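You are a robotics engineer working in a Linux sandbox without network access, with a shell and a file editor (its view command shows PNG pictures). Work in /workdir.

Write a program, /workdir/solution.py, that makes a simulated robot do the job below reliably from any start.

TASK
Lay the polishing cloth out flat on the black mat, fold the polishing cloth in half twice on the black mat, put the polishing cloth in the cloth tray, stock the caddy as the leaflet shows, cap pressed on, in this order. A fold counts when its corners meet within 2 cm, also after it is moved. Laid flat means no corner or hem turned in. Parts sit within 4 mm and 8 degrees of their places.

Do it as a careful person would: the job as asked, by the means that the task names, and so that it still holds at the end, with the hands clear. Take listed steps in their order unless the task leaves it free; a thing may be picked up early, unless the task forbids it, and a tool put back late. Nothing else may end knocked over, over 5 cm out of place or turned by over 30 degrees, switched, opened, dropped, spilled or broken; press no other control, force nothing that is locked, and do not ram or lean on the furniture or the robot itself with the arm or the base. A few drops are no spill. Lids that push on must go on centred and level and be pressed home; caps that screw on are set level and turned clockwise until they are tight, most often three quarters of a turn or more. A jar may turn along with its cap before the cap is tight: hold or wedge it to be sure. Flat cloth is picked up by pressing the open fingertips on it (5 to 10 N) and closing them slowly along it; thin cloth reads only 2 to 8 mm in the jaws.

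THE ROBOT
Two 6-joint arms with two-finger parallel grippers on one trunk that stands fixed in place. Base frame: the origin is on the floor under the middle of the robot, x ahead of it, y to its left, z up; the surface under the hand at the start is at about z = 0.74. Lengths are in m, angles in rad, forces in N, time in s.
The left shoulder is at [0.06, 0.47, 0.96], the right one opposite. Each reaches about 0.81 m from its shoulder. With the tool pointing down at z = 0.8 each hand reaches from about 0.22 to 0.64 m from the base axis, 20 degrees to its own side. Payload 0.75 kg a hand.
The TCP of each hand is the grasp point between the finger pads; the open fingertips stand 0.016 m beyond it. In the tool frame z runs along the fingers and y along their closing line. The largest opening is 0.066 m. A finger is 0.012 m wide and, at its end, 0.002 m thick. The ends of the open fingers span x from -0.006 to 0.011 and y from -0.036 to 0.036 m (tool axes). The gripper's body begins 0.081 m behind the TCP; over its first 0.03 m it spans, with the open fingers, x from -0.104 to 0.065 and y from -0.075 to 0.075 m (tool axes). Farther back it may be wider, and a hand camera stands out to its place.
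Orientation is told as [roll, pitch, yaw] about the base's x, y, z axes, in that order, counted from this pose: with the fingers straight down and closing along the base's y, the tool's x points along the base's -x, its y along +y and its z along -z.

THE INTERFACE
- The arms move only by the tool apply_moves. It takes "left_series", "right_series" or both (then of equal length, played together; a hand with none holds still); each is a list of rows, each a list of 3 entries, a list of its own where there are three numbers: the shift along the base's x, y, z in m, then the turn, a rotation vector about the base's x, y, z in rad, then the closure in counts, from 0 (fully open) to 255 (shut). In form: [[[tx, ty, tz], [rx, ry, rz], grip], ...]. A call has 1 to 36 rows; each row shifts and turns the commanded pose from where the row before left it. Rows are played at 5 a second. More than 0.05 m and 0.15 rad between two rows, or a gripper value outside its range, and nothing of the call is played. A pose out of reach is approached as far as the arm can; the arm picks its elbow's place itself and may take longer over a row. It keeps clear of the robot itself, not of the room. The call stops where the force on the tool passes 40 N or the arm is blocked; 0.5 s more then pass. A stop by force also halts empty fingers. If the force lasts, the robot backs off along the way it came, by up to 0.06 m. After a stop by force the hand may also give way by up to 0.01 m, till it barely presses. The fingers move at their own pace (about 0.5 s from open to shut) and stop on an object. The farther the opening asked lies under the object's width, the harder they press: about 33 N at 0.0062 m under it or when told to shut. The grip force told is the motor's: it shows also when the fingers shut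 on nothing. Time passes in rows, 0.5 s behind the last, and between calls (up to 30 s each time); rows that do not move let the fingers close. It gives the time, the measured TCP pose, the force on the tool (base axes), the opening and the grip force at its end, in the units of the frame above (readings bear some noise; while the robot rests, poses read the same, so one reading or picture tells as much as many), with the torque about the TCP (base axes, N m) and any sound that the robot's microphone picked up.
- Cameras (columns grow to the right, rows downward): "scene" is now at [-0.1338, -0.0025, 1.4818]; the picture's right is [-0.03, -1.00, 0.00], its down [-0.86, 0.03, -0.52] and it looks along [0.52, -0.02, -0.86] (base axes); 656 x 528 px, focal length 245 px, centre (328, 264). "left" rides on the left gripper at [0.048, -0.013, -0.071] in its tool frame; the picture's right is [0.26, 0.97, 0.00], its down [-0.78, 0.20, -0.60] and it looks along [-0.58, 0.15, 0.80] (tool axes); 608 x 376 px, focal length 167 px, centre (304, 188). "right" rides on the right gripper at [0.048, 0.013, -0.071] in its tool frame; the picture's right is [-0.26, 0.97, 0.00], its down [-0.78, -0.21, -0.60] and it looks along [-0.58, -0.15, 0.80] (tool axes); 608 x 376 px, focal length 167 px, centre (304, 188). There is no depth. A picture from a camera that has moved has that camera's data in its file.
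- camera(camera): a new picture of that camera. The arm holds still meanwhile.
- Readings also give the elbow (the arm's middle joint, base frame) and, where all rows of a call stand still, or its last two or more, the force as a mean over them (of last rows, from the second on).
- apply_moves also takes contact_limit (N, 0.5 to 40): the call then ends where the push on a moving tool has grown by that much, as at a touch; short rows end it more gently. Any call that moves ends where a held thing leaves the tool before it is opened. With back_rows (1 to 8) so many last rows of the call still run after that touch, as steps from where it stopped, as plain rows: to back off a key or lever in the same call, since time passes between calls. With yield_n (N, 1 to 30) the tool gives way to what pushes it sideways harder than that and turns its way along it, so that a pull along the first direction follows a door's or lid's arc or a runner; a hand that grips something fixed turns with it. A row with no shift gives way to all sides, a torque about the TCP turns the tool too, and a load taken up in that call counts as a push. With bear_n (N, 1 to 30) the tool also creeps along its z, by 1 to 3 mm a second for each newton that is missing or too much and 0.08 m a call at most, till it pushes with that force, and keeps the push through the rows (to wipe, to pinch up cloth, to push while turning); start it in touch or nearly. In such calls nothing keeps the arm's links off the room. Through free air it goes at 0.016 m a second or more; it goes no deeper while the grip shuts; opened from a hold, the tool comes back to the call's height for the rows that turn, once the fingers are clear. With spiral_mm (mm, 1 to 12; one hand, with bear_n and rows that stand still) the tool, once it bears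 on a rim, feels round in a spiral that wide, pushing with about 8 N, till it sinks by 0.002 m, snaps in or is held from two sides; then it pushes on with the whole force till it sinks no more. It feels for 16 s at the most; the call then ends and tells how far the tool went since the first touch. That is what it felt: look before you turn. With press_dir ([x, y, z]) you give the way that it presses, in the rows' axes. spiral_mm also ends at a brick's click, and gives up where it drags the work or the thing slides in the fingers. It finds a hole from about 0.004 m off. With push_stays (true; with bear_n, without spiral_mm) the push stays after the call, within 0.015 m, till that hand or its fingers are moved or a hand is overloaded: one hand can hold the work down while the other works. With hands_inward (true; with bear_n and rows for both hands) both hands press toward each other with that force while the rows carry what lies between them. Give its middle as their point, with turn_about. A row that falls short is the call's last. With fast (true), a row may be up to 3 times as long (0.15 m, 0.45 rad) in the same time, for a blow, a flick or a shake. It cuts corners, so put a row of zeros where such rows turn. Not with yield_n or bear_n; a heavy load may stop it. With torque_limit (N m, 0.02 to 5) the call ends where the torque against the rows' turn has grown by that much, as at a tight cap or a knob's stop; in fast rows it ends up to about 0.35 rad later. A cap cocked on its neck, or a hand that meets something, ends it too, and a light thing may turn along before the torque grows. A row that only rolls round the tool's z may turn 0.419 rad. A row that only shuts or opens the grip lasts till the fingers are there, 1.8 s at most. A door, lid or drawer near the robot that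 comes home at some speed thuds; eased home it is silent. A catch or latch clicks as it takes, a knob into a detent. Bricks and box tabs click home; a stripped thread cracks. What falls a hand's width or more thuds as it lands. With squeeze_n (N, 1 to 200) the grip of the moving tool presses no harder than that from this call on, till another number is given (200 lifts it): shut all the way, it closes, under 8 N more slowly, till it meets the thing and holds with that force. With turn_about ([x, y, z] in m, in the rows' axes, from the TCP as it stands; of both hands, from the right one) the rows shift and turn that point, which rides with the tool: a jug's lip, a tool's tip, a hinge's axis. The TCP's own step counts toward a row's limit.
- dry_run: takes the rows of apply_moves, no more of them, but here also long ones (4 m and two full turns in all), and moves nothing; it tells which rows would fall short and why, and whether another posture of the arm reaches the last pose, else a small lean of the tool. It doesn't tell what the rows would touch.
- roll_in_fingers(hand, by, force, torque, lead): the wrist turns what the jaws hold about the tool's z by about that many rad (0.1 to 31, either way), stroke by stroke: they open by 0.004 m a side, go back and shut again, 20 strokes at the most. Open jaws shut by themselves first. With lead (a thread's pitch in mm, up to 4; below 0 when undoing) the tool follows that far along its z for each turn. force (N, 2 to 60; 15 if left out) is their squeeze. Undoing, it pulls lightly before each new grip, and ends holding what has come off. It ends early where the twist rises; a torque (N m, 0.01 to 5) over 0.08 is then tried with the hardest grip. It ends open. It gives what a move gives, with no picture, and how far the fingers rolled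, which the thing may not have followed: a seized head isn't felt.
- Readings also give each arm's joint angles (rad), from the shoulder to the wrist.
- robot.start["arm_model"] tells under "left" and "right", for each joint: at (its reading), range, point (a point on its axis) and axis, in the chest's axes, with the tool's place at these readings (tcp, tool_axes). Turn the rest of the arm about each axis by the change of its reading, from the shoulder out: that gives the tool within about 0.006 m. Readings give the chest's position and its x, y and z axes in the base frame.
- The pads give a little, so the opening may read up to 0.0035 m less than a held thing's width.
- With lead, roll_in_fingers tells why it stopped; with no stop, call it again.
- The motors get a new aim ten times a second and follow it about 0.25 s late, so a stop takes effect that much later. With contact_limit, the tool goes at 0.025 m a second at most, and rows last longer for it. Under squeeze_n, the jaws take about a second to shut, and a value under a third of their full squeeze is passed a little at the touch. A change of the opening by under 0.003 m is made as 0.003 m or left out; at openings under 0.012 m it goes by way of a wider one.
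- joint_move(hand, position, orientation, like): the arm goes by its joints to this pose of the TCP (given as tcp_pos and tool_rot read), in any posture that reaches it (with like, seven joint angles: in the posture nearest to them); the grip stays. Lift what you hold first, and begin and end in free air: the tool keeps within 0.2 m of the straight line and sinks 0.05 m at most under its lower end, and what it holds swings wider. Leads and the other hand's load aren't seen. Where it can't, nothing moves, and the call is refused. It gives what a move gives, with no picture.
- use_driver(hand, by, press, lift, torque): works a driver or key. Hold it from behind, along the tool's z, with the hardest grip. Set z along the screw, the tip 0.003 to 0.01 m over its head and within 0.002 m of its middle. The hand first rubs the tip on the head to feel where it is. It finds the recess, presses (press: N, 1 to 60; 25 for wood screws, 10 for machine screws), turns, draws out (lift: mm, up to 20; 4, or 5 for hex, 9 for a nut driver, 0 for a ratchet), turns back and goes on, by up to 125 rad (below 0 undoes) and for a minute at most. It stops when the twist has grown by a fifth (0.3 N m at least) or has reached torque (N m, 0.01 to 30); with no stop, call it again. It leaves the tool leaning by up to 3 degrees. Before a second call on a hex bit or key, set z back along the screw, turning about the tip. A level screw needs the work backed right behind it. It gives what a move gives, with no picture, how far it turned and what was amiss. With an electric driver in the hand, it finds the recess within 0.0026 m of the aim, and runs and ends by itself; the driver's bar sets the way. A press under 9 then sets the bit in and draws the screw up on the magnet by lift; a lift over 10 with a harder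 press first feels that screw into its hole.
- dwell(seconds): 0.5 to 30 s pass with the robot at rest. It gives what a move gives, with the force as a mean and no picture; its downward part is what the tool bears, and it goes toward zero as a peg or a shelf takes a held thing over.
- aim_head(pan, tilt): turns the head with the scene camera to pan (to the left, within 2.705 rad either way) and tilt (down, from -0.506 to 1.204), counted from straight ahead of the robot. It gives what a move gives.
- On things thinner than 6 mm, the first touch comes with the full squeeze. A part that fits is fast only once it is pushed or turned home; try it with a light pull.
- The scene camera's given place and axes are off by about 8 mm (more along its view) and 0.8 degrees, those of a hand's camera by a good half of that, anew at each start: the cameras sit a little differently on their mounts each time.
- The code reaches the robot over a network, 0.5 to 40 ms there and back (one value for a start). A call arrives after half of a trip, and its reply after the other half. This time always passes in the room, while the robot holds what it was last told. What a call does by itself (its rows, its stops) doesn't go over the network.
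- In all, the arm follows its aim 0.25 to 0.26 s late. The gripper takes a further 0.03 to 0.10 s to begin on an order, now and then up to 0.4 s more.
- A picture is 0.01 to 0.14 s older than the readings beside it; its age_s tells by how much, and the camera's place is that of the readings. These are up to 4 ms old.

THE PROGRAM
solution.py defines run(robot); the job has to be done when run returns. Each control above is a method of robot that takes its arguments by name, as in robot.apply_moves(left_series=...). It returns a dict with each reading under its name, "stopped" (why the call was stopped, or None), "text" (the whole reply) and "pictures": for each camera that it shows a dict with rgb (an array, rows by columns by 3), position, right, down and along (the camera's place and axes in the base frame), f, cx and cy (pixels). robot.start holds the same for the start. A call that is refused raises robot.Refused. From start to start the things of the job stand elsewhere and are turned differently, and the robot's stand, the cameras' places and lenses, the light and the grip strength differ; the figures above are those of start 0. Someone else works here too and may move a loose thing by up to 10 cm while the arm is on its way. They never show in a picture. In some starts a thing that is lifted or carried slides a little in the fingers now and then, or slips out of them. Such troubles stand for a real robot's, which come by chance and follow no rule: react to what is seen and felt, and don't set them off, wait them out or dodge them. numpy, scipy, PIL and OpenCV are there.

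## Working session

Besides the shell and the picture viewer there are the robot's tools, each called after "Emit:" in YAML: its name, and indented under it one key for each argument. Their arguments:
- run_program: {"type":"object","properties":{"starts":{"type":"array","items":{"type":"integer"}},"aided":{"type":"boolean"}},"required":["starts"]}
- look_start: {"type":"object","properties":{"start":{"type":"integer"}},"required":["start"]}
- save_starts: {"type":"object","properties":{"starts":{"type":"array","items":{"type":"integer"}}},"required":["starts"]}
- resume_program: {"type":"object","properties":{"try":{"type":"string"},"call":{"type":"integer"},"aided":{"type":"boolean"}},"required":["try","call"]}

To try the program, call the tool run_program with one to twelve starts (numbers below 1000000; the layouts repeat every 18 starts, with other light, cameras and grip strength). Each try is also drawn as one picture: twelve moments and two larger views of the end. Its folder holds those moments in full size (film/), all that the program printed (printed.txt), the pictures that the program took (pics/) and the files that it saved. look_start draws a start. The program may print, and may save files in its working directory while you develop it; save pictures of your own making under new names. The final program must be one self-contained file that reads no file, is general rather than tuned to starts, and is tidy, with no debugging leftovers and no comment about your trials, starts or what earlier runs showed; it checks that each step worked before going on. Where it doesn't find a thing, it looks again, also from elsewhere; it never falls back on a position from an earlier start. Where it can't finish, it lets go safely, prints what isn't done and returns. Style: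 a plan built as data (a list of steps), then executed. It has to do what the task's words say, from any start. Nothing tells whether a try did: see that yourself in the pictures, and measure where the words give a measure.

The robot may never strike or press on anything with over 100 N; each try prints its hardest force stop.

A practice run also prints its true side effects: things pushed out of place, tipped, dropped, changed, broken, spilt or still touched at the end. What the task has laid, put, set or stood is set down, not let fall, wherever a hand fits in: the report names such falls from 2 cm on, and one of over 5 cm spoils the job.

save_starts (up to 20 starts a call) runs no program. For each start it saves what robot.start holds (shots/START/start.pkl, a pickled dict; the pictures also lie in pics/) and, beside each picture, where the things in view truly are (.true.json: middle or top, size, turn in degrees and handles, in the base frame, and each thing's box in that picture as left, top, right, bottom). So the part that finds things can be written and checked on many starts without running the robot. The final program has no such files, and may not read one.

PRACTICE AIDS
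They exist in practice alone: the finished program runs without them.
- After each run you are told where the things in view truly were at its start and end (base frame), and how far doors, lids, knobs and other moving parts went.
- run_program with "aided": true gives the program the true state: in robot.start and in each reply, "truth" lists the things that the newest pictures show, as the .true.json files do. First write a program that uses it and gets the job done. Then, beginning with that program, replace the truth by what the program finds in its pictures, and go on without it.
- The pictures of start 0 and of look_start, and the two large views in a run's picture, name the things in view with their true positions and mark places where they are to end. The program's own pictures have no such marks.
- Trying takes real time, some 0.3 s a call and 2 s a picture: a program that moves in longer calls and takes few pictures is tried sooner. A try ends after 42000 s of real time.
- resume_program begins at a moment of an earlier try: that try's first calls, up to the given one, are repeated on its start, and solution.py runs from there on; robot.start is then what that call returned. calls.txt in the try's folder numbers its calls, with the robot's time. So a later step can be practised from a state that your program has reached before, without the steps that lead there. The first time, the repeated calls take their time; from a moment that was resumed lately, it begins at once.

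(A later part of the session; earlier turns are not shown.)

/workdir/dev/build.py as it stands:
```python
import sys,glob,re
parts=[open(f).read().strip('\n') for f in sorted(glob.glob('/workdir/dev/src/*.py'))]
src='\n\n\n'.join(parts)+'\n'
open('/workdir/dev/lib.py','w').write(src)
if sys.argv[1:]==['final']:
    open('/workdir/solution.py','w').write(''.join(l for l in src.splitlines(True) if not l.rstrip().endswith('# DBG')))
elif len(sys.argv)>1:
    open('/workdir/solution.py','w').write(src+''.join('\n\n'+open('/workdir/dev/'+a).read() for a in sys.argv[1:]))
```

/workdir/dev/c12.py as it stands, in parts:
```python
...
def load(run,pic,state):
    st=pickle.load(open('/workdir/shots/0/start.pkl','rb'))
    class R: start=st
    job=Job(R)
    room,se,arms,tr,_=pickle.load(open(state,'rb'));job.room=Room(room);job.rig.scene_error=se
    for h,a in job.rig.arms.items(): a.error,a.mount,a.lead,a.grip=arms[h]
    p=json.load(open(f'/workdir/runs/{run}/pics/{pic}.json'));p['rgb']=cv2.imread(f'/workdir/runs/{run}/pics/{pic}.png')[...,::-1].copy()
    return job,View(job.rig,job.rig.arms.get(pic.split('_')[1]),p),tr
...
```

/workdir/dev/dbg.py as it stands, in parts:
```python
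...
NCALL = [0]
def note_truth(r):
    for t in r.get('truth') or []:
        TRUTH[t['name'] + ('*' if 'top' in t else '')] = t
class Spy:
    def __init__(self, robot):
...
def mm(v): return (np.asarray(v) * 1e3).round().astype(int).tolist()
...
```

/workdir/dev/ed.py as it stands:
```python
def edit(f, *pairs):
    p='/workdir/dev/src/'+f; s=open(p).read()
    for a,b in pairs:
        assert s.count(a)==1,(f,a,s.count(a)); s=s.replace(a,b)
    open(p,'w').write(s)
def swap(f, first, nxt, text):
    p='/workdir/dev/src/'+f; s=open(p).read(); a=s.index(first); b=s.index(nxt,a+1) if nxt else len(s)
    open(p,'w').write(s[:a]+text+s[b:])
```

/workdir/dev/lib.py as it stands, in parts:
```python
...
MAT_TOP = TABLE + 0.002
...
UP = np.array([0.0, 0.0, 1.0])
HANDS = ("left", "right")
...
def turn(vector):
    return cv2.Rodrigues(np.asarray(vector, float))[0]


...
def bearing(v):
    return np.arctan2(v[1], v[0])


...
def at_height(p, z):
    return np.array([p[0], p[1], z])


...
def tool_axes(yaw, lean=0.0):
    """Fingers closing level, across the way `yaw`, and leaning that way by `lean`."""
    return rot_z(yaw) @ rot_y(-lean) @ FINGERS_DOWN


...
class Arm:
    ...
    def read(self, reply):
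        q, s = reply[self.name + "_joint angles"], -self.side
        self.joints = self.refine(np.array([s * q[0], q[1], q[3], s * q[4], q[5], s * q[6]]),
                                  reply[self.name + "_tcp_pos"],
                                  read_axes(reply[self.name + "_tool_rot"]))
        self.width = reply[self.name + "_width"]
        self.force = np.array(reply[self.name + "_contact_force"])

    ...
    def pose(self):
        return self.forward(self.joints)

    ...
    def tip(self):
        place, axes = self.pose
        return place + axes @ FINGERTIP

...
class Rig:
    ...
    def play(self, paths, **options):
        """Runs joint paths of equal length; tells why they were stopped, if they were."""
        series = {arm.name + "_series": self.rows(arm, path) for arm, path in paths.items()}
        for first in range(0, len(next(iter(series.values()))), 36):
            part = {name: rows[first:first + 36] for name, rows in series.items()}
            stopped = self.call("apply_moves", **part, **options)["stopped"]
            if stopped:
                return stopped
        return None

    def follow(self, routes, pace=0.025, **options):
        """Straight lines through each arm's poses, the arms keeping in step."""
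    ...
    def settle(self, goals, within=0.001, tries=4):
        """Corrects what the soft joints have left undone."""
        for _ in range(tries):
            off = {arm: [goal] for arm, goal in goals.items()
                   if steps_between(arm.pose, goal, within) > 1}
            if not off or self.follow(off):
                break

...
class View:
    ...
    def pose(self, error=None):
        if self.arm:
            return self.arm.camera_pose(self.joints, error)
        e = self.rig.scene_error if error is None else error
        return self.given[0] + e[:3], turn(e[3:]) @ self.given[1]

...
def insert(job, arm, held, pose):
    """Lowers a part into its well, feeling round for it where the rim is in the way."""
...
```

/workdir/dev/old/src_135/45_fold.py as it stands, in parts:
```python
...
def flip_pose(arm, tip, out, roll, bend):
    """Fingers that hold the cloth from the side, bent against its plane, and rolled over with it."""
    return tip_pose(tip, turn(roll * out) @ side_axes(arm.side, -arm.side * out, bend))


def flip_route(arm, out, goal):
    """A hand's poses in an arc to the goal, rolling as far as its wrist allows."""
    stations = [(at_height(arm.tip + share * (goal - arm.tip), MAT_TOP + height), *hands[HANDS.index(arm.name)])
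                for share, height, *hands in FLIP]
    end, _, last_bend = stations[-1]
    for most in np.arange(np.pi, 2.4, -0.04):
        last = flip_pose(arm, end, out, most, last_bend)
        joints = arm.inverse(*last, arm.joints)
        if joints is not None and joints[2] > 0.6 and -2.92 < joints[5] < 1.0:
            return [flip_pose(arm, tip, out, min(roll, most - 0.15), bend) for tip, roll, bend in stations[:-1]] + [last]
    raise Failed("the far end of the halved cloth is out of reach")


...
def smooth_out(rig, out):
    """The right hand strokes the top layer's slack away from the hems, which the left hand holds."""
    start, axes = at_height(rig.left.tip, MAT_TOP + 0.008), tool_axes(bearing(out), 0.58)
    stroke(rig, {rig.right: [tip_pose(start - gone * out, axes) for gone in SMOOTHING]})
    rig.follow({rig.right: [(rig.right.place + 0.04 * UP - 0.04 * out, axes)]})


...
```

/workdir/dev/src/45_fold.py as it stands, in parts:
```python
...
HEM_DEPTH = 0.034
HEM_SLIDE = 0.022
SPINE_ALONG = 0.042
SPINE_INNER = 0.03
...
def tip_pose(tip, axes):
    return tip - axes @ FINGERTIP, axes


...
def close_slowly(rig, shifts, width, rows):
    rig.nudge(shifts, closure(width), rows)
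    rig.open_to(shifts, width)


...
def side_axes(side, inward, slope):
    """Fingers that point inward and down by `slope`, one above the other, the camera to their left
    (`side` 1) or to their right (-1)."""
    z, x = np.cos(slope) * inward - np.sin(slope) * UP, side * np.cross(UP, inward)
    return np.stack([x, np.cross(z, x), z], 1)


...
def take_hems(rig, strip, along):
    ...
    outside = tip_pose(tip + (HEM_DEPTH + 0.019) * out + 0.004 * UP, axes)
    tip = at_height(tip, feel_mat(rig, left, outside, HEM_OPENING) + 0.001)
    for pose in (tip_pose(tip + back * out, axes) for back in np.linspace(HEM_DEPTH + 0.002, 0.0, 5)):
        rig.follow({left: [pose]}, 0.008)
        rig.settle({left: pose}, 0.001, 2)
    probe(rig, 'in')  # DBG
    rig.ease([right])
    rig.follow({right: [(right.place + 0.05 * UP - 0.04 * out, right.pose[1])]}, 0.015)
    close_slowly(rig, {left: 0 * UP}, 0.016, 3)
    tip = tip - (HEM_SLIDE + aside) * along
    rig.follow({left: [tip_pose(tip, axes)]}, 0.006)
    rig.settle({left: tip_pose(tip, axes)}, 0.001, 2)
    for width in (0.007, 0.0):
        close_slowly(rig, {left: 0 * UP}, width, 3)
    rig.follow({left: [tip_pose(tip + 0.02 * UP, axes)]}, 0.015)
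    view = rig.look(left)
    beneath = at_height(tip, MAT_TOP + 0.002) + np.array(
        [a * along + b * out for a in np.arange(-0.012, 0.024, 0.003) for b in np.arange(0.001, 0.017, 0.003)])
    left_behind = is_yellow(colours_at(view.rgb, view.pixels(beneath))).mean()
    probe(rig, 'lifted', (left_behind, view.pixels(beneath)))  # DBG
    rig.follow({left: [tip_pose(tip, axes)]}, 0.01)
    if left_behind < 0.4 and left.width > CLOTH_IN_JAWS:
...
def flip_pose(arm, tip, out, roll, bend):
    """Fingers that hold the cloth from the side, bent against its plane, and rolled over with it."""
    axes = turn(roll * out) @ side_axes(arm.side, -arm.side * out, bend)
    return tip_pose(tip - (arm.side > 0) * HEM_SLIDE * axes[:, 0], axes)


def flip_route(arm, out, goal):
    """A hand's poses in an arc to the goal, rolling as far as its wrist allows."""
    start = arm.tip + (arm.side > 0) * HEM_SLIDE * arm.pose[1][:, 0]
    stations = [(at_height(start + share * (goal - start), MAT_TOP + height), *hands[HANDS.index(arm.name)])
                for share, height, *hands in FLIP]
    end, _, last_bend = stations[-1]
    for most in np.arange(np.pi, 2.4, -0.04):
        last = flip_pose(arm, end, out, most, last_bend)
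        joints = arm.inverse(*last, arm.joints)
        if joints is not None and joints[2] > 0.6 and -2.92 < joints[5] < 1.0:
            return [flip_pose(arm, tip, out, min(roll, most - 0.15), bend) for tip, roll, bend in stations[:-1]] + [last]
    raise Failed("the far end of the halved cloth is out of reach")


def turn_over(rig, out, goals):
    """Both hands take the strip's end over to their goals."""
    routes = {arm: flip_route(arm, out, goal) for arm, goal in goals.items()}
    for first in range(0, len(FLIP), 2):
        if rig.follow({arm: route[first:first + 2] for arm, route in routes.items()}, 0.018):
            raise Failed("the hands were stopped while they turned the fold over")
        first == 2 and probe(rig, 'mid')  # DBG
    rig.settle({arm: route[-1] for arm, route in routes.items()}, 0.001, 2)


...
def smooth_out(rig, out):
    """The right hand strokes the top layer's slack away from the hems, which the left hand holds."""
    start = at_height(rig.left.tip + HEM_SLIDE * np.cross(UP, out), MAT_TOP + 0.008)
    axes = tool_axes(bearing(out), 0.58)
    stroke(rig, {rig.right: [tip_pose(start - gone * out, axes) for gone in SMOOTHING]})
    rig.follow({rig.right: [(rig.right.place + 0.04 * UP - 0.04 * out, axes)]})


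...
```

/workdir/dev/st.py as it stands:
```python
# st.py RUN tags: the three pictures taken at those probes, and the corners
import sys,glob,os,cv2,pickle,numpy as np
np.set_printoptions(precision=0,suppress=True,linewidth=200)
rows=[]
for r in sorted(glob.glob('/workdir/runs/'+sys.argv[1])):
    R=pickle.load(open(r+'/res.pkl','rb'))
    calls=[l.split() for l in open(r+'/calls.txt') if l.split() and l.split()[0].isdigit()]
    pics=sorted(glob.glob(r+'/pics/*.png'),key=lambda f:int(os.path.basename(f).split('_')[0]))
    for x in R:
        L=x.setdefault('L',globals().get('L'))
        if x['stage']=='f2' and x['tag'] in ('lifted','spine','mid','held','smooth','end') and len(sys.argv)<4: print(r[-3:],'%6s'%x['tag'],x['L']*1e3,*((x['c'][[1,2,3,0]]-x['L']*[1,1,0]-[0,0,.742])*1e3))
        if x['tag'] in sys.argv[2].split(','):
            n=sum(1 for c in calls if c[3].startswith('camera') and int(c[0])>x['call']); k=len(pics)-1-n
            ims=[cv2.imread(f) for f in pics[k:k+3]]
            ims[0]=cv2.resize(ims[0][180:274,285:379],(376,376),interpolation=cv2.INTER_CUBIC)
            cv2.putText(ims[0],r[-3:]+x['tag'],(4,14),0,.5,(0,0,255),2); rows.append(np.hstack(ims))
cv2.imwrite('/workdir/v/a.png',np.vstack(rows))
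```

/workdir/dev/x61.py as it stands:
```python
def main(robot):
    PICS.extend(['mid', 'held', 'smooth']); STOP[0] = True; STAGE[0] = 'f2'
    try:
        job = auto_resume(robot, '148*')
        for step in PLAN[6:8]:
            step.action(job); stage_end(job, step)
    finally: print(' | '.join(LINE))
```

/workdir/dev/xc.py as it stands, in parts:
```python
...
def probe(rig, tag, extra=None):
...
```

View /workdir/v/a.png

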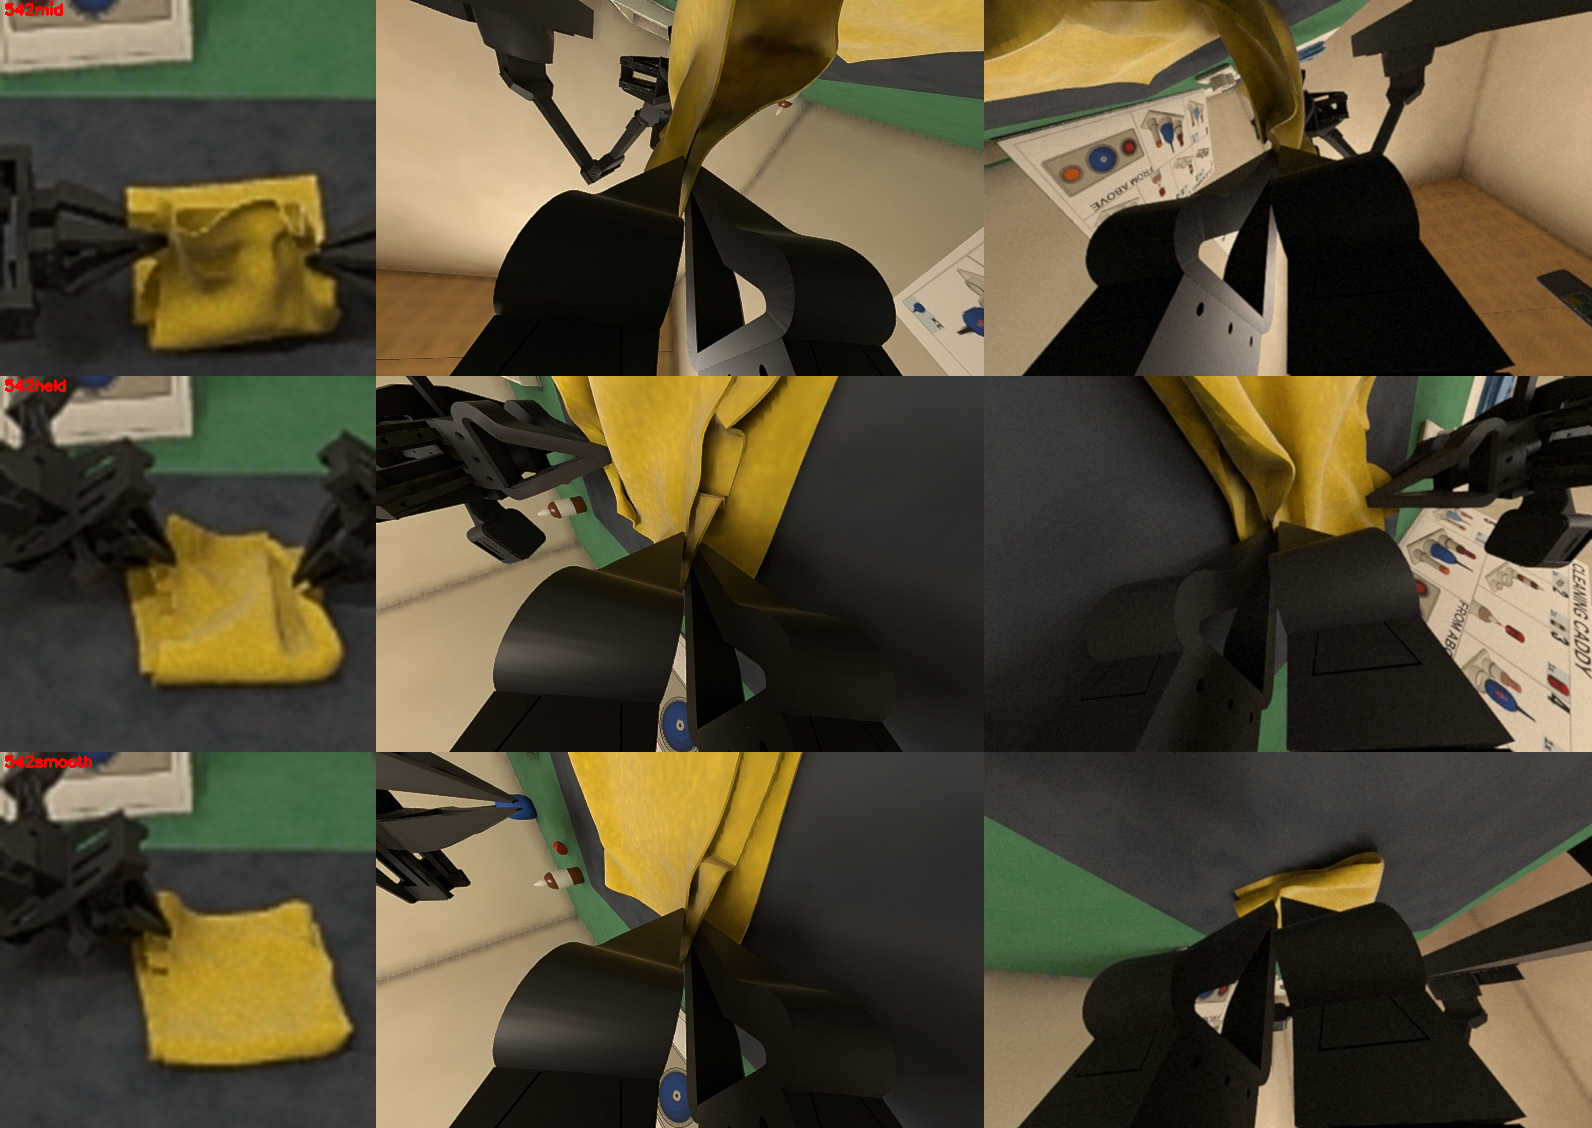

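```bash
cd /workdir && python3 - <<'E'
import sys,glob,pickle,numpy as np
np.set_printoptions(precision=0,suppress=True,linewidth=200)
A=[]
print('tipdrift | low-tip smooth | low at release | top-tip end| top-low end | dist L3,L4 lifted | before: top - tip(in)')
for d in sorted(glob.glob('runs/125*')):
    try: R=pickle.load(open(d+'/res.pkl','rb'))
    except Exception: continue
    g=lambda tag,st=None:[r for r in R if r['tag']==tag and (st is None or r['stage']==st)]
    if not g('end','f2') or not g('held') or d[-3:]=='504': continue
    c=lambda r:r['c'][[1,2,3,0]]*1e3
    b,i,l,s,h,m,e=g('before')[-1],g('in')[-1],g('lifted')[-1],g('spine')[-1],g('held')[-1],g('smooth')[-1],g('end','f2')[-1]
    lo=lambda r:c(r)[:2,:2].mean(0); top=lambda r:c(r)[2:,:2].mean(0); T=lambda r:r['L'][:2]*1e3
    A.append(np.r_[T(m)-T(h),lo(m)-T(m),lo(e)-lo(m),top(e)-T(m),top(e)-lo(e),np.linalg.norm(c(l)[2:]-l['L']*1e3,axis=1),top(b)-T(i)])
    print(d[-3:],A[-1])
print(np.mean(A,0),np.std(A,0).round(1).tolist())
B=[]
for d in sorted(glob.glob('runs/129*')+glob.glob('runs/148*')):
    try: R=pickle.load(open(d+'/res.pkl','rb'))
    except Exception: continue
    g=lambda tag,st=None:[r for r in R if r['tag']==tag and (st is None or r['stage']==st)]
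    if g('smooth'): B.append((g('smooth')[-1]['L']-g('held')[-1]['L'])*1e3)
print(np.array(B).T)
E
```

```text
tipdrift | low-tip smooth | low at release | top-tip end| top-low end | dist L3,L4 lifted | before: top - tip(in)
456 [ -1.   2.  39.  38.  -4.   5.  31.  41.  -4.  -2.  46.  47. -48.  30.]
457 [  0.   1.  31.  36.   0.   0.  35.  35.   4.  -2.  50.  48. -37.  37.]
458 [  0.   2.  35.  33.  -2.   3.  40.  44.   7.   9.  57.  56. -38.  34.]
459 [ -1.   0.  38.  33.  -1.   2.  38.  35.   1.  -0.  53.  48. -41.  33.]
460 [ -1.  -0.  30.  34.  -0.   0.  43.  35.  13.   0.  53.  52. -46.  28.]
461 [ -2.   0.  44.  28.  -2.   5.  39.  41.  -4.   8.  53.  52. -43.  34.]
462 [  6.   4.  42.  31.  -3.   3.  40.  35.  -0.   1.  51.  47. -42.  31.]
463 [  3.   2.  36.  26.  -1.   2.  34.  37.  -1.   8.  51.  48. -39.  34.]
464 [  2.  -2.  33.  32.  -2.   3.  43.  31.  12.  -4.  51.  47. -40.  34.]
465 [ -1.   1.  36.  37.  -3.   4.  34.  39.   1.  -2.  53.  49. -42.  31.]
466 [ -0.   0.  38.  39.  -1.   2.  41.  32.   4. -10.  53.  48. -48.  33.]
469 [  2.   1.  37.  29.  -2.   3.  39.  38.   4.   6.  53.  48. -43.  34.]
[  1.   1.  37.  33.  -2.   3.  38.  37.   3.   1.  52.  49. -42.  33.] [2.0, 1.5, 4.1, 3.9, 1.1, 1.5, 3.8, 3.9, 5.3, 5.3, 2.4, 2.6, 3.7, 2.1]
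[[ 2.  1.  1.  2. -1.  5. -0.  1. -0.  8.  3. -3.  1.  6.  0.  1.  2.  0.  5.  1.]
 [-1. -1.  2.  3. -3.  9.  2.  3.  1.  8.  6. -0.  2.  6. -1. -0.  1. -0.  4. -0.]
 [ 1.  0.  1.  0. -1. -4. -3. -2.  1. -2. -2. -3.  0. -2. -0. -0. -0. -1. -1.  0.]]
```

```bash
cd /workdir
cd dev && python3 - <<'E'
from ed import *
edit('45_fold.py',
("""HEM_SLIDE = 0.022
""","""HEM_BACK = 0.010
"""),
("""    close_slowly(rig, {left: 0 * UP}, 0.016, 3)
    tip = tip - (HEM_SLIDE + aside) * along
    rig.follow({left: [tip_pose(tip, axes)]}, 0.006)
    rig.settle({left: tip_pose(tip, axes)}, 0.001, 2)
    for width in (0.007, 0.0):
""","""    for pose in (tip_pose(tip - deeper * out, axes) for deeper in (HEM_BACK, 0.0)):
        rig.follow({left: [pose]}, 0.006)
        rig.settle({left: pose}, 0.001, 2)
        probe(rig, 'deeper')  # DBG
    for width in (0.016, 0.007, 0.0):
"""),
("""    axes = turn(roll * out) @ side_axes(arm.side, -arm.side * out, bend)
    return tip_pose(tip - (arm.side > 0) * HEM_SLIDE * axes[:, 0], axes)
""","""    return tip_pose(tip, turn(roll * out) @ side_axes(arm.side, -arm.side * out, bend))
"""),
("""    start = arm.tip + (arm.side > 0) * HEM_SLIDE * arm.pose[1][:, 0]
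    stations = [(at_height(start + share * (goal - start), MAT_TOP + height), *hands[HANDS.index(arm.name)])
""","""    stations = [(at_height(arm.tip + share * (goal - arm.tip), MAT_TOP + height), *hands[HANDS.index(arm.name)])
"""),
("""    start = at_height(rig.left.tip + HEM_SLIDE * np.cross(UP, out), MAT_TOP + 0.008)
    axes = tool_axes(bearing(out), 0.58)
""","""    start, axes = at_height(rig.left.tip, MAT_TOP + 0.008), tool_axes(bearing(out), 0.58)
"""),
("""        first == 2 and probe(rig, 'mid')  # DBG
""","""        first == 4 and probe(rig, 'mid')  # DBG
"""))
E
cd .. && python3 - <<'E'
s=open('dev/dbg.py').read()
s=s.replace("            note_truth(r)\n            for l","            note_truth(r)\n            if 'left_tcp_pos' in r: open('poses.txt', 'a').write('%d %s %s L %s %s R %s %s\\n' % (NCALL[0], name, [k for k in kw], mm(r['left_tcp_pos']), np.round(r['left_contact_force']), mm(r['right_tcp_pos']), np.round(r['right_contact_force'])))\n            for l")
open('dev/dbg.py','w').write(s)
E
sed -i "s/PICS.extend(\['mid', 'held', 'smooth'\])/PICS.extend(['mid', 'held', 'smooth']); PROBES.extend(['in', 'deeper'])/" dev/x61.py; sed -i "s/('lifted','spine','mid'/('in','deeper','lifted','spine','mid'/; s/L=x.setdefault('L',globals().get('L'))/L=x.setdefault('L',globals().get('L')) if x['tag']!='shape' else globals().get('L')/" dev/st.py; python3 dev/build.py dbg.py xh.py xc.py x61.py
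```

```text
(no output)
```

Emit:
resume_program:
  try: "148_start542"
  call: 214
  aided: true

```text
start 542: the program ran to its end; ended at 503 s after 133 calls; force stops 0; side effects: none; picture: runs/152_start542/film.png
truly, at the start (base frame, m): polishing cloth middle [0.363, 0.294, 0.754], its own corners [[0.311, 0.366, 0.741], [0.277, 0.201, 0.745], [0.458, 0.208, 0.755], [0.456, 0.375, 0.741]], 37% lying open; black mat top [0.455, -0.05, 0.742], turned -90.0 degrees; cloth tray top [0.396, -0.436, 0.744], turned -90.0 degrees; cleaning caddy middle [0.557, 0.181, 0.757], turned -103.0 degrees; dropper bottle middle [0.67, -0.318, 0.78], turned 177.0 degrees; dust blower middle [0.609, -0.573, 0.797], turned 76.0 degrees; swab tube middle [0.404, -0.581, 0.78], turned -71.0 degrees; dropper cap middle [0.636, -0.372, 0.75], turned -178.0 degrees; cloth tray middle [0.396, -0.436, 0.752], turned -90.0 degrees
truly, at the end (base frame, m): polishing cloth middle [0.408, -0.436, 0.75], its own corners [[0.347, -0.359, 0.759], [0.34, -0.371, 0.745], [0.337, -0.362, 0.748], [0.344, -0.351, 0.75]], 27% lying open; black mat top [0.455, -0.05, 0.742], turned -90.0 degrees; cloth tray top [0.396, -0.436, 0.744], turned -90.0 degrees; cleaning caddy middle [0.556, 0.265, 0.756], turned -103.0 degrees; dropper bottle middle [0.67, -0.318, 0.78], turned 177.0 degrees; dust blower middle [0.609, -0.573, 0.797], turned 76.0 degrees; swab tube middle [0.404, -0.581, 0.78], turned -71.0 degrees; dropper cap middle [0.636, -0.372, 0.75], turned -178.0 degrees; cloth tray middle [0.396, -0.436, 0.752], turned -90.0 degrees
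t0/10 | dz-2.3 | s0.0 | f2@317 x 8 20 18 y 3 -1 -18 W32 | w3.4 | tray@347 x -3 4 7 y 9 20 12 W21
```

```bash
cd /workdir && python3 dev/st.py '152*' mid,held,smooth; awk '$1>=288 && $1<=314' runs/152_start542/poses.txt | sed "s/_series//g; s/apply_moves//"
```

```text
542     in [325.   3. 759.] [240.  46.   1.] [247.  49.   9.] [-36.  27.   6.] [-39.  29.   2.]
542 deeper [329.  -3. 758.] [235.  52.   1.] [242.  55.   9.] [-42.  38.   9.] [-45.  34.   6.]
542 deeper [331.   9. 758.] [234.  40.   1.] [241.  43.   9.] [-49.  25.   3.] [-52.  22.   2.]
542 lifted [332.  10. 775.] [233.  39.   1.] [240.  43.   9.] [-49.  23.  34.] [-58.  11.  28.]
542  spine [326.   3. 761.] [229.  36.   1.] [237.  39.   9.] [-51.  19.  24.] [-60.   1.  20.]
542    mid [485.   7. 800.] [70. 30.  1.] [77. 33.  8.] [37. 26. 78.] [-33.  21.  67.]
542   held [526.   4. 758.] [28. 35.  1.] [36. 38.  8.] [45. 23. 29.] [-23.  11.  44.]
542 smooth [528.   4. 758.] [27. 29.  1.] [35. 31.  8.] [45. 24. 27.] [38. 10. 24.]
542    end [528.   4. 758.] [25. 31.  1.] [33. 34.  4.] [45. 30.  4.] [43. 13. 20.]
289  ['left', 'right'] L [511, 11, 772] [-4.  2.  1.] R [533, -94, 772] [-4. -2.  1.]
290  ['left', 'right'] L [512, 14, 768] [-4.  1.  1.] R [536, -95, 769] [-4. -2.  2.]
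291  ['left', 'right'] L [513, 13, 768] [-4.  2.  1.] R [536, -96, 769] [ 3.  3. -1.]
295  ['right'] L [515, 14, 768] [-4.  1.  1.] R [538, -98, 769] [ 4.  2. -1.]
296  ['right'] L [515, 14, 768] [-4.  2.  2.] R [537, -133, 802] [ 4.  3. -2.]
297  ['right'] L [515, 14, 768] [-3.  2.  2.] R [501, -152, 899] [ 5.  1. -1.]
298  ['right'] L [516, 14, 768] [-2.  2.  1.] R [531, -86, 844] [-4. -3.  0.]
299  ['right'] L [516, 14, 768] [-2.  2.  1.] R [531, -83, 774] [-0. -0.  2.]
300  ['right'] L [516, 14, 768] [-3.  1.  1.] R [530, -83, 772] [-3. -2.  1.]
301  ['right'] L [516, 14, 768] [-2.  2.  1.] R [527, -84, 764] [-4. -3.  7.]
302  ['right'] L [516, 14, 768] [-2.  1.  1.] R [527, -84, 764] [-3. -4.  4.]
303  ['right'] L [516, 14, 768] [-2.  1.  1.] R [527, -84, 764] [-2. -2.  5.]
304  ['right', 'bear_n', 'press_dir'] L [516, 14, 768] [-2.  0.  1.] R [527, -116, 764] [4. 4. 5.]
305  ['right'] L [516, 14, 768] [-2.  1.  1.] R [526, -124, 775] [ 5.  2. -2.]
306  ['right'] L [516, 14, 767] [-2.  1.  0.] R [528, -164, 817] [ 5.  2. -2.]
310  ['left'] L [516, 15, 766] [-2.  2.  0.] R [528, -164, 817] [ 4.  1. -2.]
311  ['left'] L [509, 50, 796] [ 3. -2. -1.] R [528, -165, 817] [ 4.  2. -2.]
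312  ['left'] L [472, 70, 894] [ 4. -3. -1.] R [528, -165, 817] [ 5.  1. -2.]
313  ['right'] L [471, 70, 894] [ 3. -2. -1.] R [529, -164, 905] [-2. -0. -2.]
314  ['right'] L [471, 70, 894] [ 3. -3. -2.] R [201, -439, 1045] [ 2. -1.  2.]
```

```bash
cd /workdir && cat dev/r12.py; cat > dev/r16.py <<'E'
# r16.py PATTERN...: change of the corners by the tray step, in the packet's frame
import sys,glob,pickle,numpy as np
sys.path.insert(0,'dev')
np.set_printoptions(precision=1,suppress=True,linewidth=200)
rows=[]
def rz(a): return np.array([[np.cos(a),-np.sin(a),0],[np.sin(a),np.cos(a),0],[0,0,1]])
for d in sorted(sum([glob.glob('runs/'+p) for p in sys.argv[1:]],[])):
    try: R=pickle.load(open(d+'/res.pkl','rb'))
    except Exception: continue
    g=lambda tag,st=None:[r for r in R if r['tag']==tag and (st is None or r['stage']==st)]
    if not g('end','tray') or not g('end','f2') or d[-3:]=='504': continue
    c=lambda r:r['c'][[1,2,3,0]]*1e3
    tr=pickle.load(open(sorted(glob.glob(d+'/state*.pkl'))[-1],'rb'))[3]['cloth tray']
    yaw=(np.radians(tr['yaw'])+np.pi/4)%(np.pi/2)-np.pi/4
    rel=lambda c:np.r_[c[2:,:2].mean(0)-c[:2,:2].mean(0),(c[3]-c[2])[:2],(c[1]-c[0])[:2]]
    e,p,t=c(g('end','f2')[-1]),c(g('picked')[-1]),c(g('end','tray')[-1])@rz(yaw+1.48)
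    row=np.r_[rel(e),rel(p)-rel(e),rel(t)-rel(p),rel(t),g('picked')[-1]['w'][1]*1e3]; rows.append(row)
    print(d[-3:],' '.join('%3.0f'%v+(' |' if k%6==5 else '') for k,v in enumerate(row)))
print('f2: top-low, L4-L3, L2-L1 | pick | tow | tray | w'); print(np.mean(rows,0)); print(np.std(rows,0))
E
python3 dev/r16.py '125*' '129*' '148*' '15[12]*'
```

```text
import sys,glob,pickle,numpy as np
mm=lambda v:' '.join('%3d'%round(x*1e3) for x in v)
A=[]
for r in sorted(sum((glob.glob(f'/workdir/runs/{a}') for a in sys.argv[1:]),[])):
    try: R={(x['stage'],x['tag']):x for x in pickle.load(open(r+'/res.pkl','rb'))}
    except FileNotFoundError: continue
    if ('tray','end') not in R or ('tray','picked') not in R or ('f2','end') not in R: continue
    o=[1,2,3,0]; a,b,c=(R[k]['c'][o] for k in (('f2','end'),('tray','picked'),('tray','end')))
    rel=lambda c:(c-c[0])[1:]; W=lambda c:max(np.linalg.norm(p-q) for p in c for q in c)
    d1,d2=rel(b)-rel(a),rel(c)-rel(b)
    print(r.split('/')[-1].replace('start',''),'w%.1f W%3d>%3d'%(R['tray','picked']['w'][1]*1e3,W(a)*1e3,W(c)*1e3),'pick x',mm(d1[:,0]),'y',mm(d1[:,1]),'| drag x',mm(d2[:,0]),'y',mm(d2[:,1]),'| z',mm(rel(c)[:,2]),'| tip',mm((R['tray','picked']['R']-b[0])[:2]))
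    A.append(np.r_[d1[:,0],d1[:,1],d2[:,0],d2[:,1]])
A=np.array(A); print('median',mm(np.median(A,0))); print('mad*1.5',mm(1.5*np.median(abs(A-np.median(A,0)),0)))
456  -4  -2   9  -5   4   3 |  -1   0  -0   1   0   0 |  -4   5  -7   7   1  -2 | -10   3   2   3   5   1 |   8
457   4  -2   3  -7   3   2 |   1   0   1   1   0   0 |  -0   4  -5   5   1   1 |   4   3  -1  -1   4   3 |   4
458   7   9   3   0   3   1 |  -1   0  -1  -0  -0   1 |   1   2  -2   5  -1  -2 |   8  11  -0   5   2   0 |   3
459   1  -0  -0  -5   5   3 |   0  -0   1  -0  -1   0 |  -0   3  -3   7  -0  -0 |   1   3  -2   2   4   3 |   3
460  13   0  10 -11   6  -3 |  -1   0  -0   1   0   0 |  -7   4 -10  10  -3  -1 |   5   4   0   0   3  -4 |   5
461  -4   8  -0   1   3   0 |  -1   0   0  -0  -0   1 |   0   3  -3   5  -1  -1 |  -4  12  -3   6   2   0 |   3
462  -0   1   6 -10   4   2 |   2  -3   2   1  -1  -1 |   2   3  -3   6  -0   1 |   4   1   5  -3   3   2 |   7
463  -1   8   3  -6   3   2 |   0   0   0  -1  -0   1 |  -5   6  -6  11  -2  -2 |  -6  14  -3   4   1   1 |   5
464  12  -4   1  -4   3   3 |  -0   1  -1   1  -0   0 |  -6   5  -8  11  -2  -1 |   6   1  -8   8   1   2 |   5
465   1  -2   1  -2   1   1 |   0  -0   1  -0   0   0 |   1   4  -1   6  -1  -1 |   2   2   1   4   0   0 |   7
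466   4 -10   1  -9   2   2 |   1   0   1  -0   0   1 |  -3   1  -3  10  -2  -2 |   2  -8  -1   1  -0   1 |   9
469   4   6   3  -5   1   7 |  -1   0   1   0  -1  -1 |  -5   6 -11  10   1  -1 |  -2  12  -7   5   1   5 |   5
468   9 -11   8 -17  -0   2 |  -1   1  -0   1  -0   1 |  -5  -1 -10  13   2  -2 |   3 -12  -2  -3   2   1 |   9
470   6  -3   3  -8   3   6 |   0   0   0  -0   0   0 |  -1   3  -6   7   1  -1 |   5   1  -3  -1   3   5 |   4
471  -1  -6   2  -7  -0   2 |   0  -0  -0  -0   0  -0 |  -1   4  -2  12   0  -2 |  -2  -2  -0   5   0   0 |  10
472   6  -7   5 -10   4   2 |  -0   0   0   0  -0   1 |  -5   5  -7  14  -3  -3 |   1  -2  -2   4   1   0 |  11
473  -2  -5  10  -4   5  -1 |  -0  -0  -2  -0  -1  -0 |  -2   4  -9   9   1  -0 |  -5  -0  -1   5   5  -1 |   8
485   7 -13   3  -6   3   1 |   2   0   1  -0   0   1 |  -2   1  -3   6  -1   1 |   6 -11   1   0   2   3 |   8
486   2  -4   2  -6   4  -2 |   0   0   1  -1  -0   1 |   0   0  -0  11  -2  -1 |   3  -4   3   4   2  -2 |   8
488   3  -9   3  -5   2   2 |   1  -0   0  -1   1   0 |  -3  -1  -1   5  -3  -2 |  -0 -11   2  -1   0   0 |  10
491 -10   1   0  -2   1  -3 |  -1  -0  -2   2   0   0 |  -3   5  -1   8  -1  -1 | -14   7  -3   8  -0  -4 |   3
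503  13  -6  11 -11   6  -0 |   1   0   0   1  -1   0 |  -4   4  -6   6   0   1 |  10  -1   5  -4   5   1 |   3
509  -4   3   3  -1   5   4 |  -0   0   0  -1  -0   0 |   0   1  -3   6  -4  -3 |  -4   5   0   4   1   1 |  10
521  -4  10   0  -5   1   4 |  -1   0   0  -1  -1  -0 |  -1   3  -4  11   1  -1 |  -5  14  -4   5   1   3 |   9
522   3  -5   7 -18   1   4 |   1   0   2   1   0  -1 |  -4  12 -15  23  -1  -0 |  -0   7  -6   6  -0   3 |   9
524  -9   4  -4  -5   2   3 |   0   0   1   1  -1  -1 |  -5   2  -3   5   1   0 | -14   6  -6   1   2   2 |   8
527  -4   3   6  -4   2   2 |   0   0   1   0  -1  -0 |  -3   2  -6   7   2  -2 |  -7   5   1   3   3   0 |   8
539   7   3  14  -8   2  -1 |  -1  -0   1   1  -1   1 |  -5   7 -15  13  -1  -0 |   1  10  -0   6   0   0 |  10
540 -17  19  -5  -2   1   2 |  -0  -0  -0  -0  -1  -0 |  -2   8  -3  12   2  -1 | -19  27  -8  10   2   1 |   9
542  12  -6  16 -17   8   4 |  -1   0  -0   1  -1  -0 |  -3   4 -12   9  -1  -0 |   9  -2   4  -7   6   4 |   4
545   4   6   6  -5   4   1 |  -0   0   1   1  -1  -0 |  -1   3  -6   6  -1  -1 |   3  10   1   2   2   0 |   4
542  22  -1  13 -11   4   3 |   0   1   1   1  -0   1 |   6  -1 -10  12   3  -1 |  28  -1   4   2   7   3 |  10
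542  15 -11  -2 -17   8   3 |  -1   2  -2   4   1   1 |  -2   3  -4   9  -0  -0 |  12  -6  -8  -4   9   4 |   3
f2: top-low, L4-L3, L2-L1 | pick | tow | tray | w
[ 2.9 -0.7  4.3 -7.   3.1  1.9 -0.1  0.3  0.2  0.4 -0.3  0.2 -2.1  3.4 -5.8  9.1 -0.5 -0.9  0.7  3.  -1.2  2.5  2.3  1.2  6.7]
[7.8 7.  4.9 4.8 2.  2.2 0.7 0.8 1.  1.  0.6 0.6 2.6 2.6 3.9 3.7 1.7 1.  8.5 8.1 3.6 3.8 2.2 2.  2.7]
```

View /workdir/v/a.png

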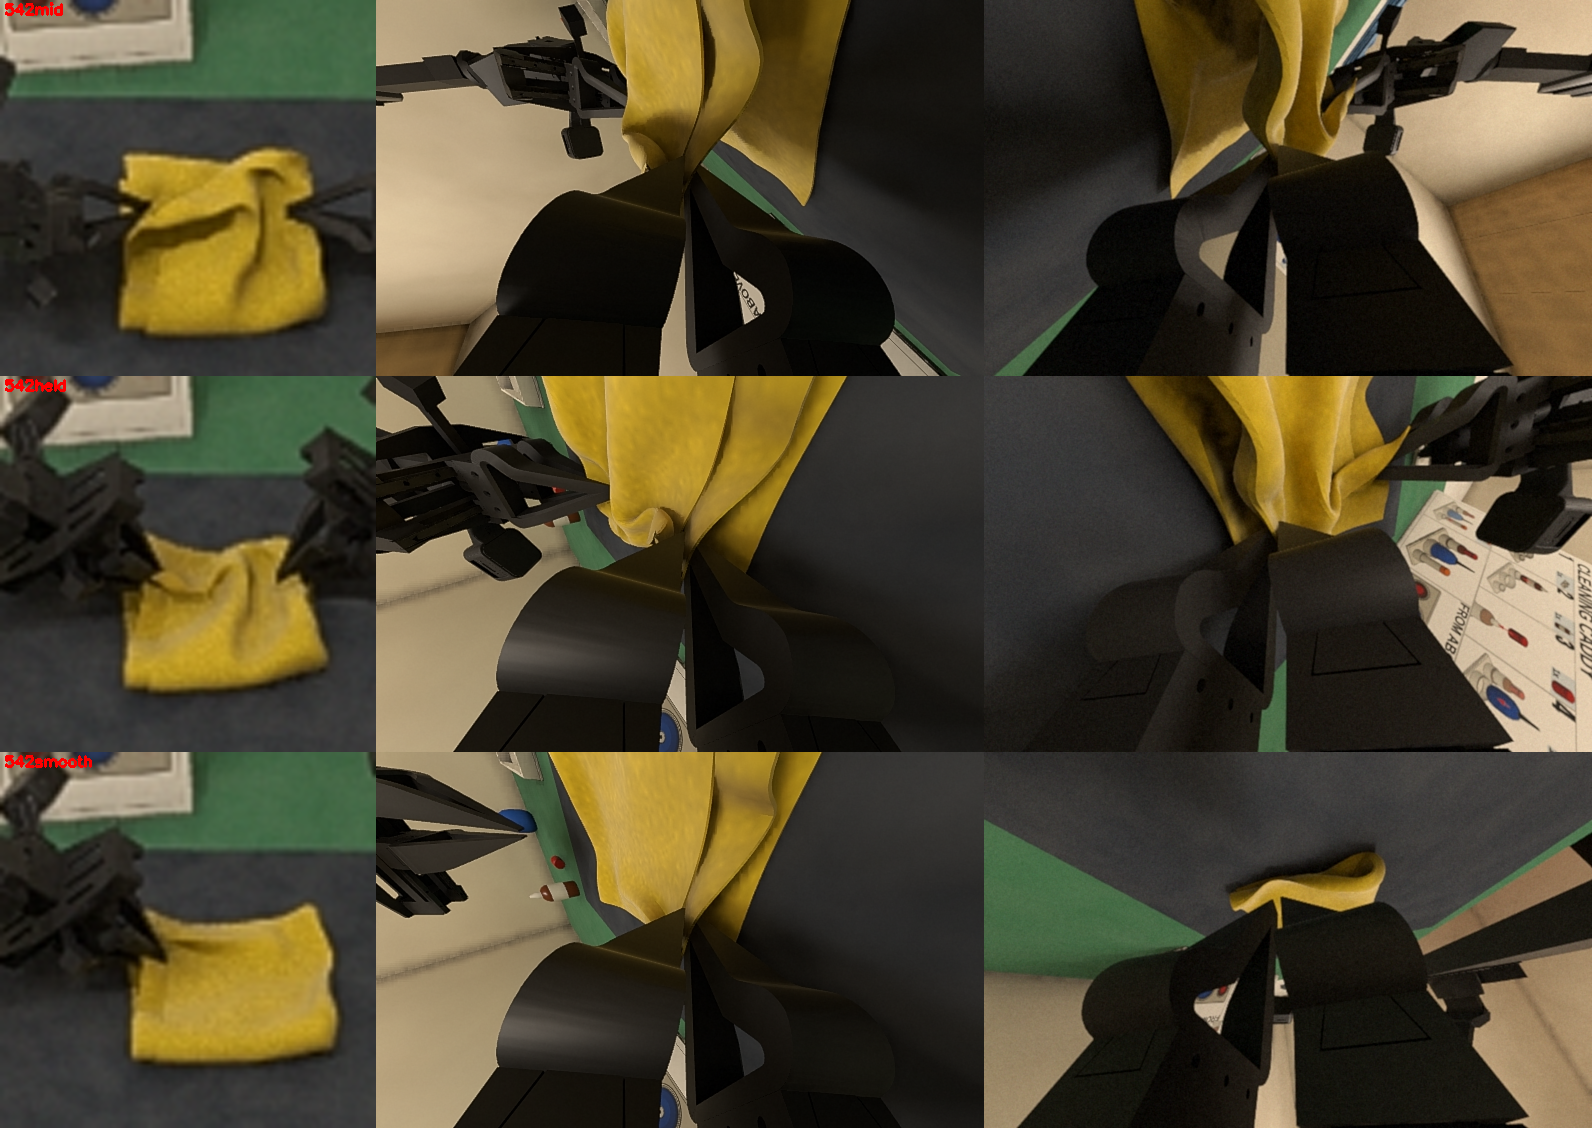

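```bash
cd /workdir; python3 - <<'E'
import sys,glob,pickle,numpy as np
np.set_printoptions(precision=1,suppress=True,linewidth=200)
A=[];K=[]
for d in sorted(glob.glob('runs/12[59]*')+glob.glob('runs/148*')):
    try: R=pickle.load(open(d+'/res.pkl','rb'))
    except Exception: continue
    g=lambda tag,st=None:[r for r in R if r['tag']==tag and (st is None or r['stage']==st)]
    if not g('end','f2') or not g('held') or d[-3:]=='504': continue
    c=lambda r:r['c'][[1,2,3,0]]*1e3
    b,i,l,s,h,m,e=g('before')[-1],g('in')[-1],g('lifted')[-1],g('spine')[-1],g('held')[-1],g('smooth')[-1],g('end','f2')[-1]
    al=b['extra'][3]-b['extra'][0]; al/=np.linalg.norm(al); out=np.cross([0,0,1],al)
    goal=s['extra'][3]-.043*al-.034*out
    lo=lambda r:c(r)[:2,:2].mean(0)
    A.append(np.r_[(h['L']-goal)[:2]*1e3,(m['L']-h['L'])[:2]*1e3,s['extra'][3][:2]*1e3-lo(s),lo(s)-lo(h),lo(h)-lo(e),(c(b)[2]-b['extra'][0]*1e3)[:2]*[-1,1],al[1]*100,g('front')[-1]['extra'][0]*1e3,c(e)[2,:2]-lo(e)]); K.append(int(d[-3:])%18 in (0,2,17))
A=np.array(A);K=np.array(K)
print('tip-goal, drift, farest, -flipmove, -latermove, nearest, yaw, aside, RESULT')
for k in (~K,K): print(A[k].mean(0)); print(A[k].std(0))
for ax in (0,1):
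    X=np.c_[A[:,ax:12:2],A[:,12:14],np.ones(len(A))]; w,res,*_=np.linalg.lstsq(X,A[:,14+ax],rcond=None); print(w.round(2).tolist(),np.sqrt(res/(len(A)-9)))
E
```

```text
tip-goal, drift, farest, -flipmove, -latermove, nearest, yaw, aside, RESULT
[ 1.8 -1.   0.5  0.7  1.  -1.3  1.  -2.6  1.7  2.8 -5.3 -1.1  1.  -2.  -0.5  3.1]
[1.6 1.5 1.9 1.7 2.4 1.8 3.  1.3 3.3 3.1 2.2 2.1 2.6 2.4 5.6 4.5]
[-0.4 -2.1  2.7  2.6  5.1 -0.4  0.5 -1.7  0.1 -0.1 -5.2  0.3  1.1 -1.7  0.3  2.7]
[0.6 1.6 2.7 3.4 2.  2.2 2.5 2.  2.8 4.2 2.8 3.  2.  2.6 6.  7.8]
[1.73, 1.13, 1.12, 0.77, 0.39, 0.17, -0.02, -0.57, -7.4] [3.8]
[1.74, 0.9, 1.63, 0.45, 0.76, 0.37, -0.63, -0.28, 5.79] [3.]
```

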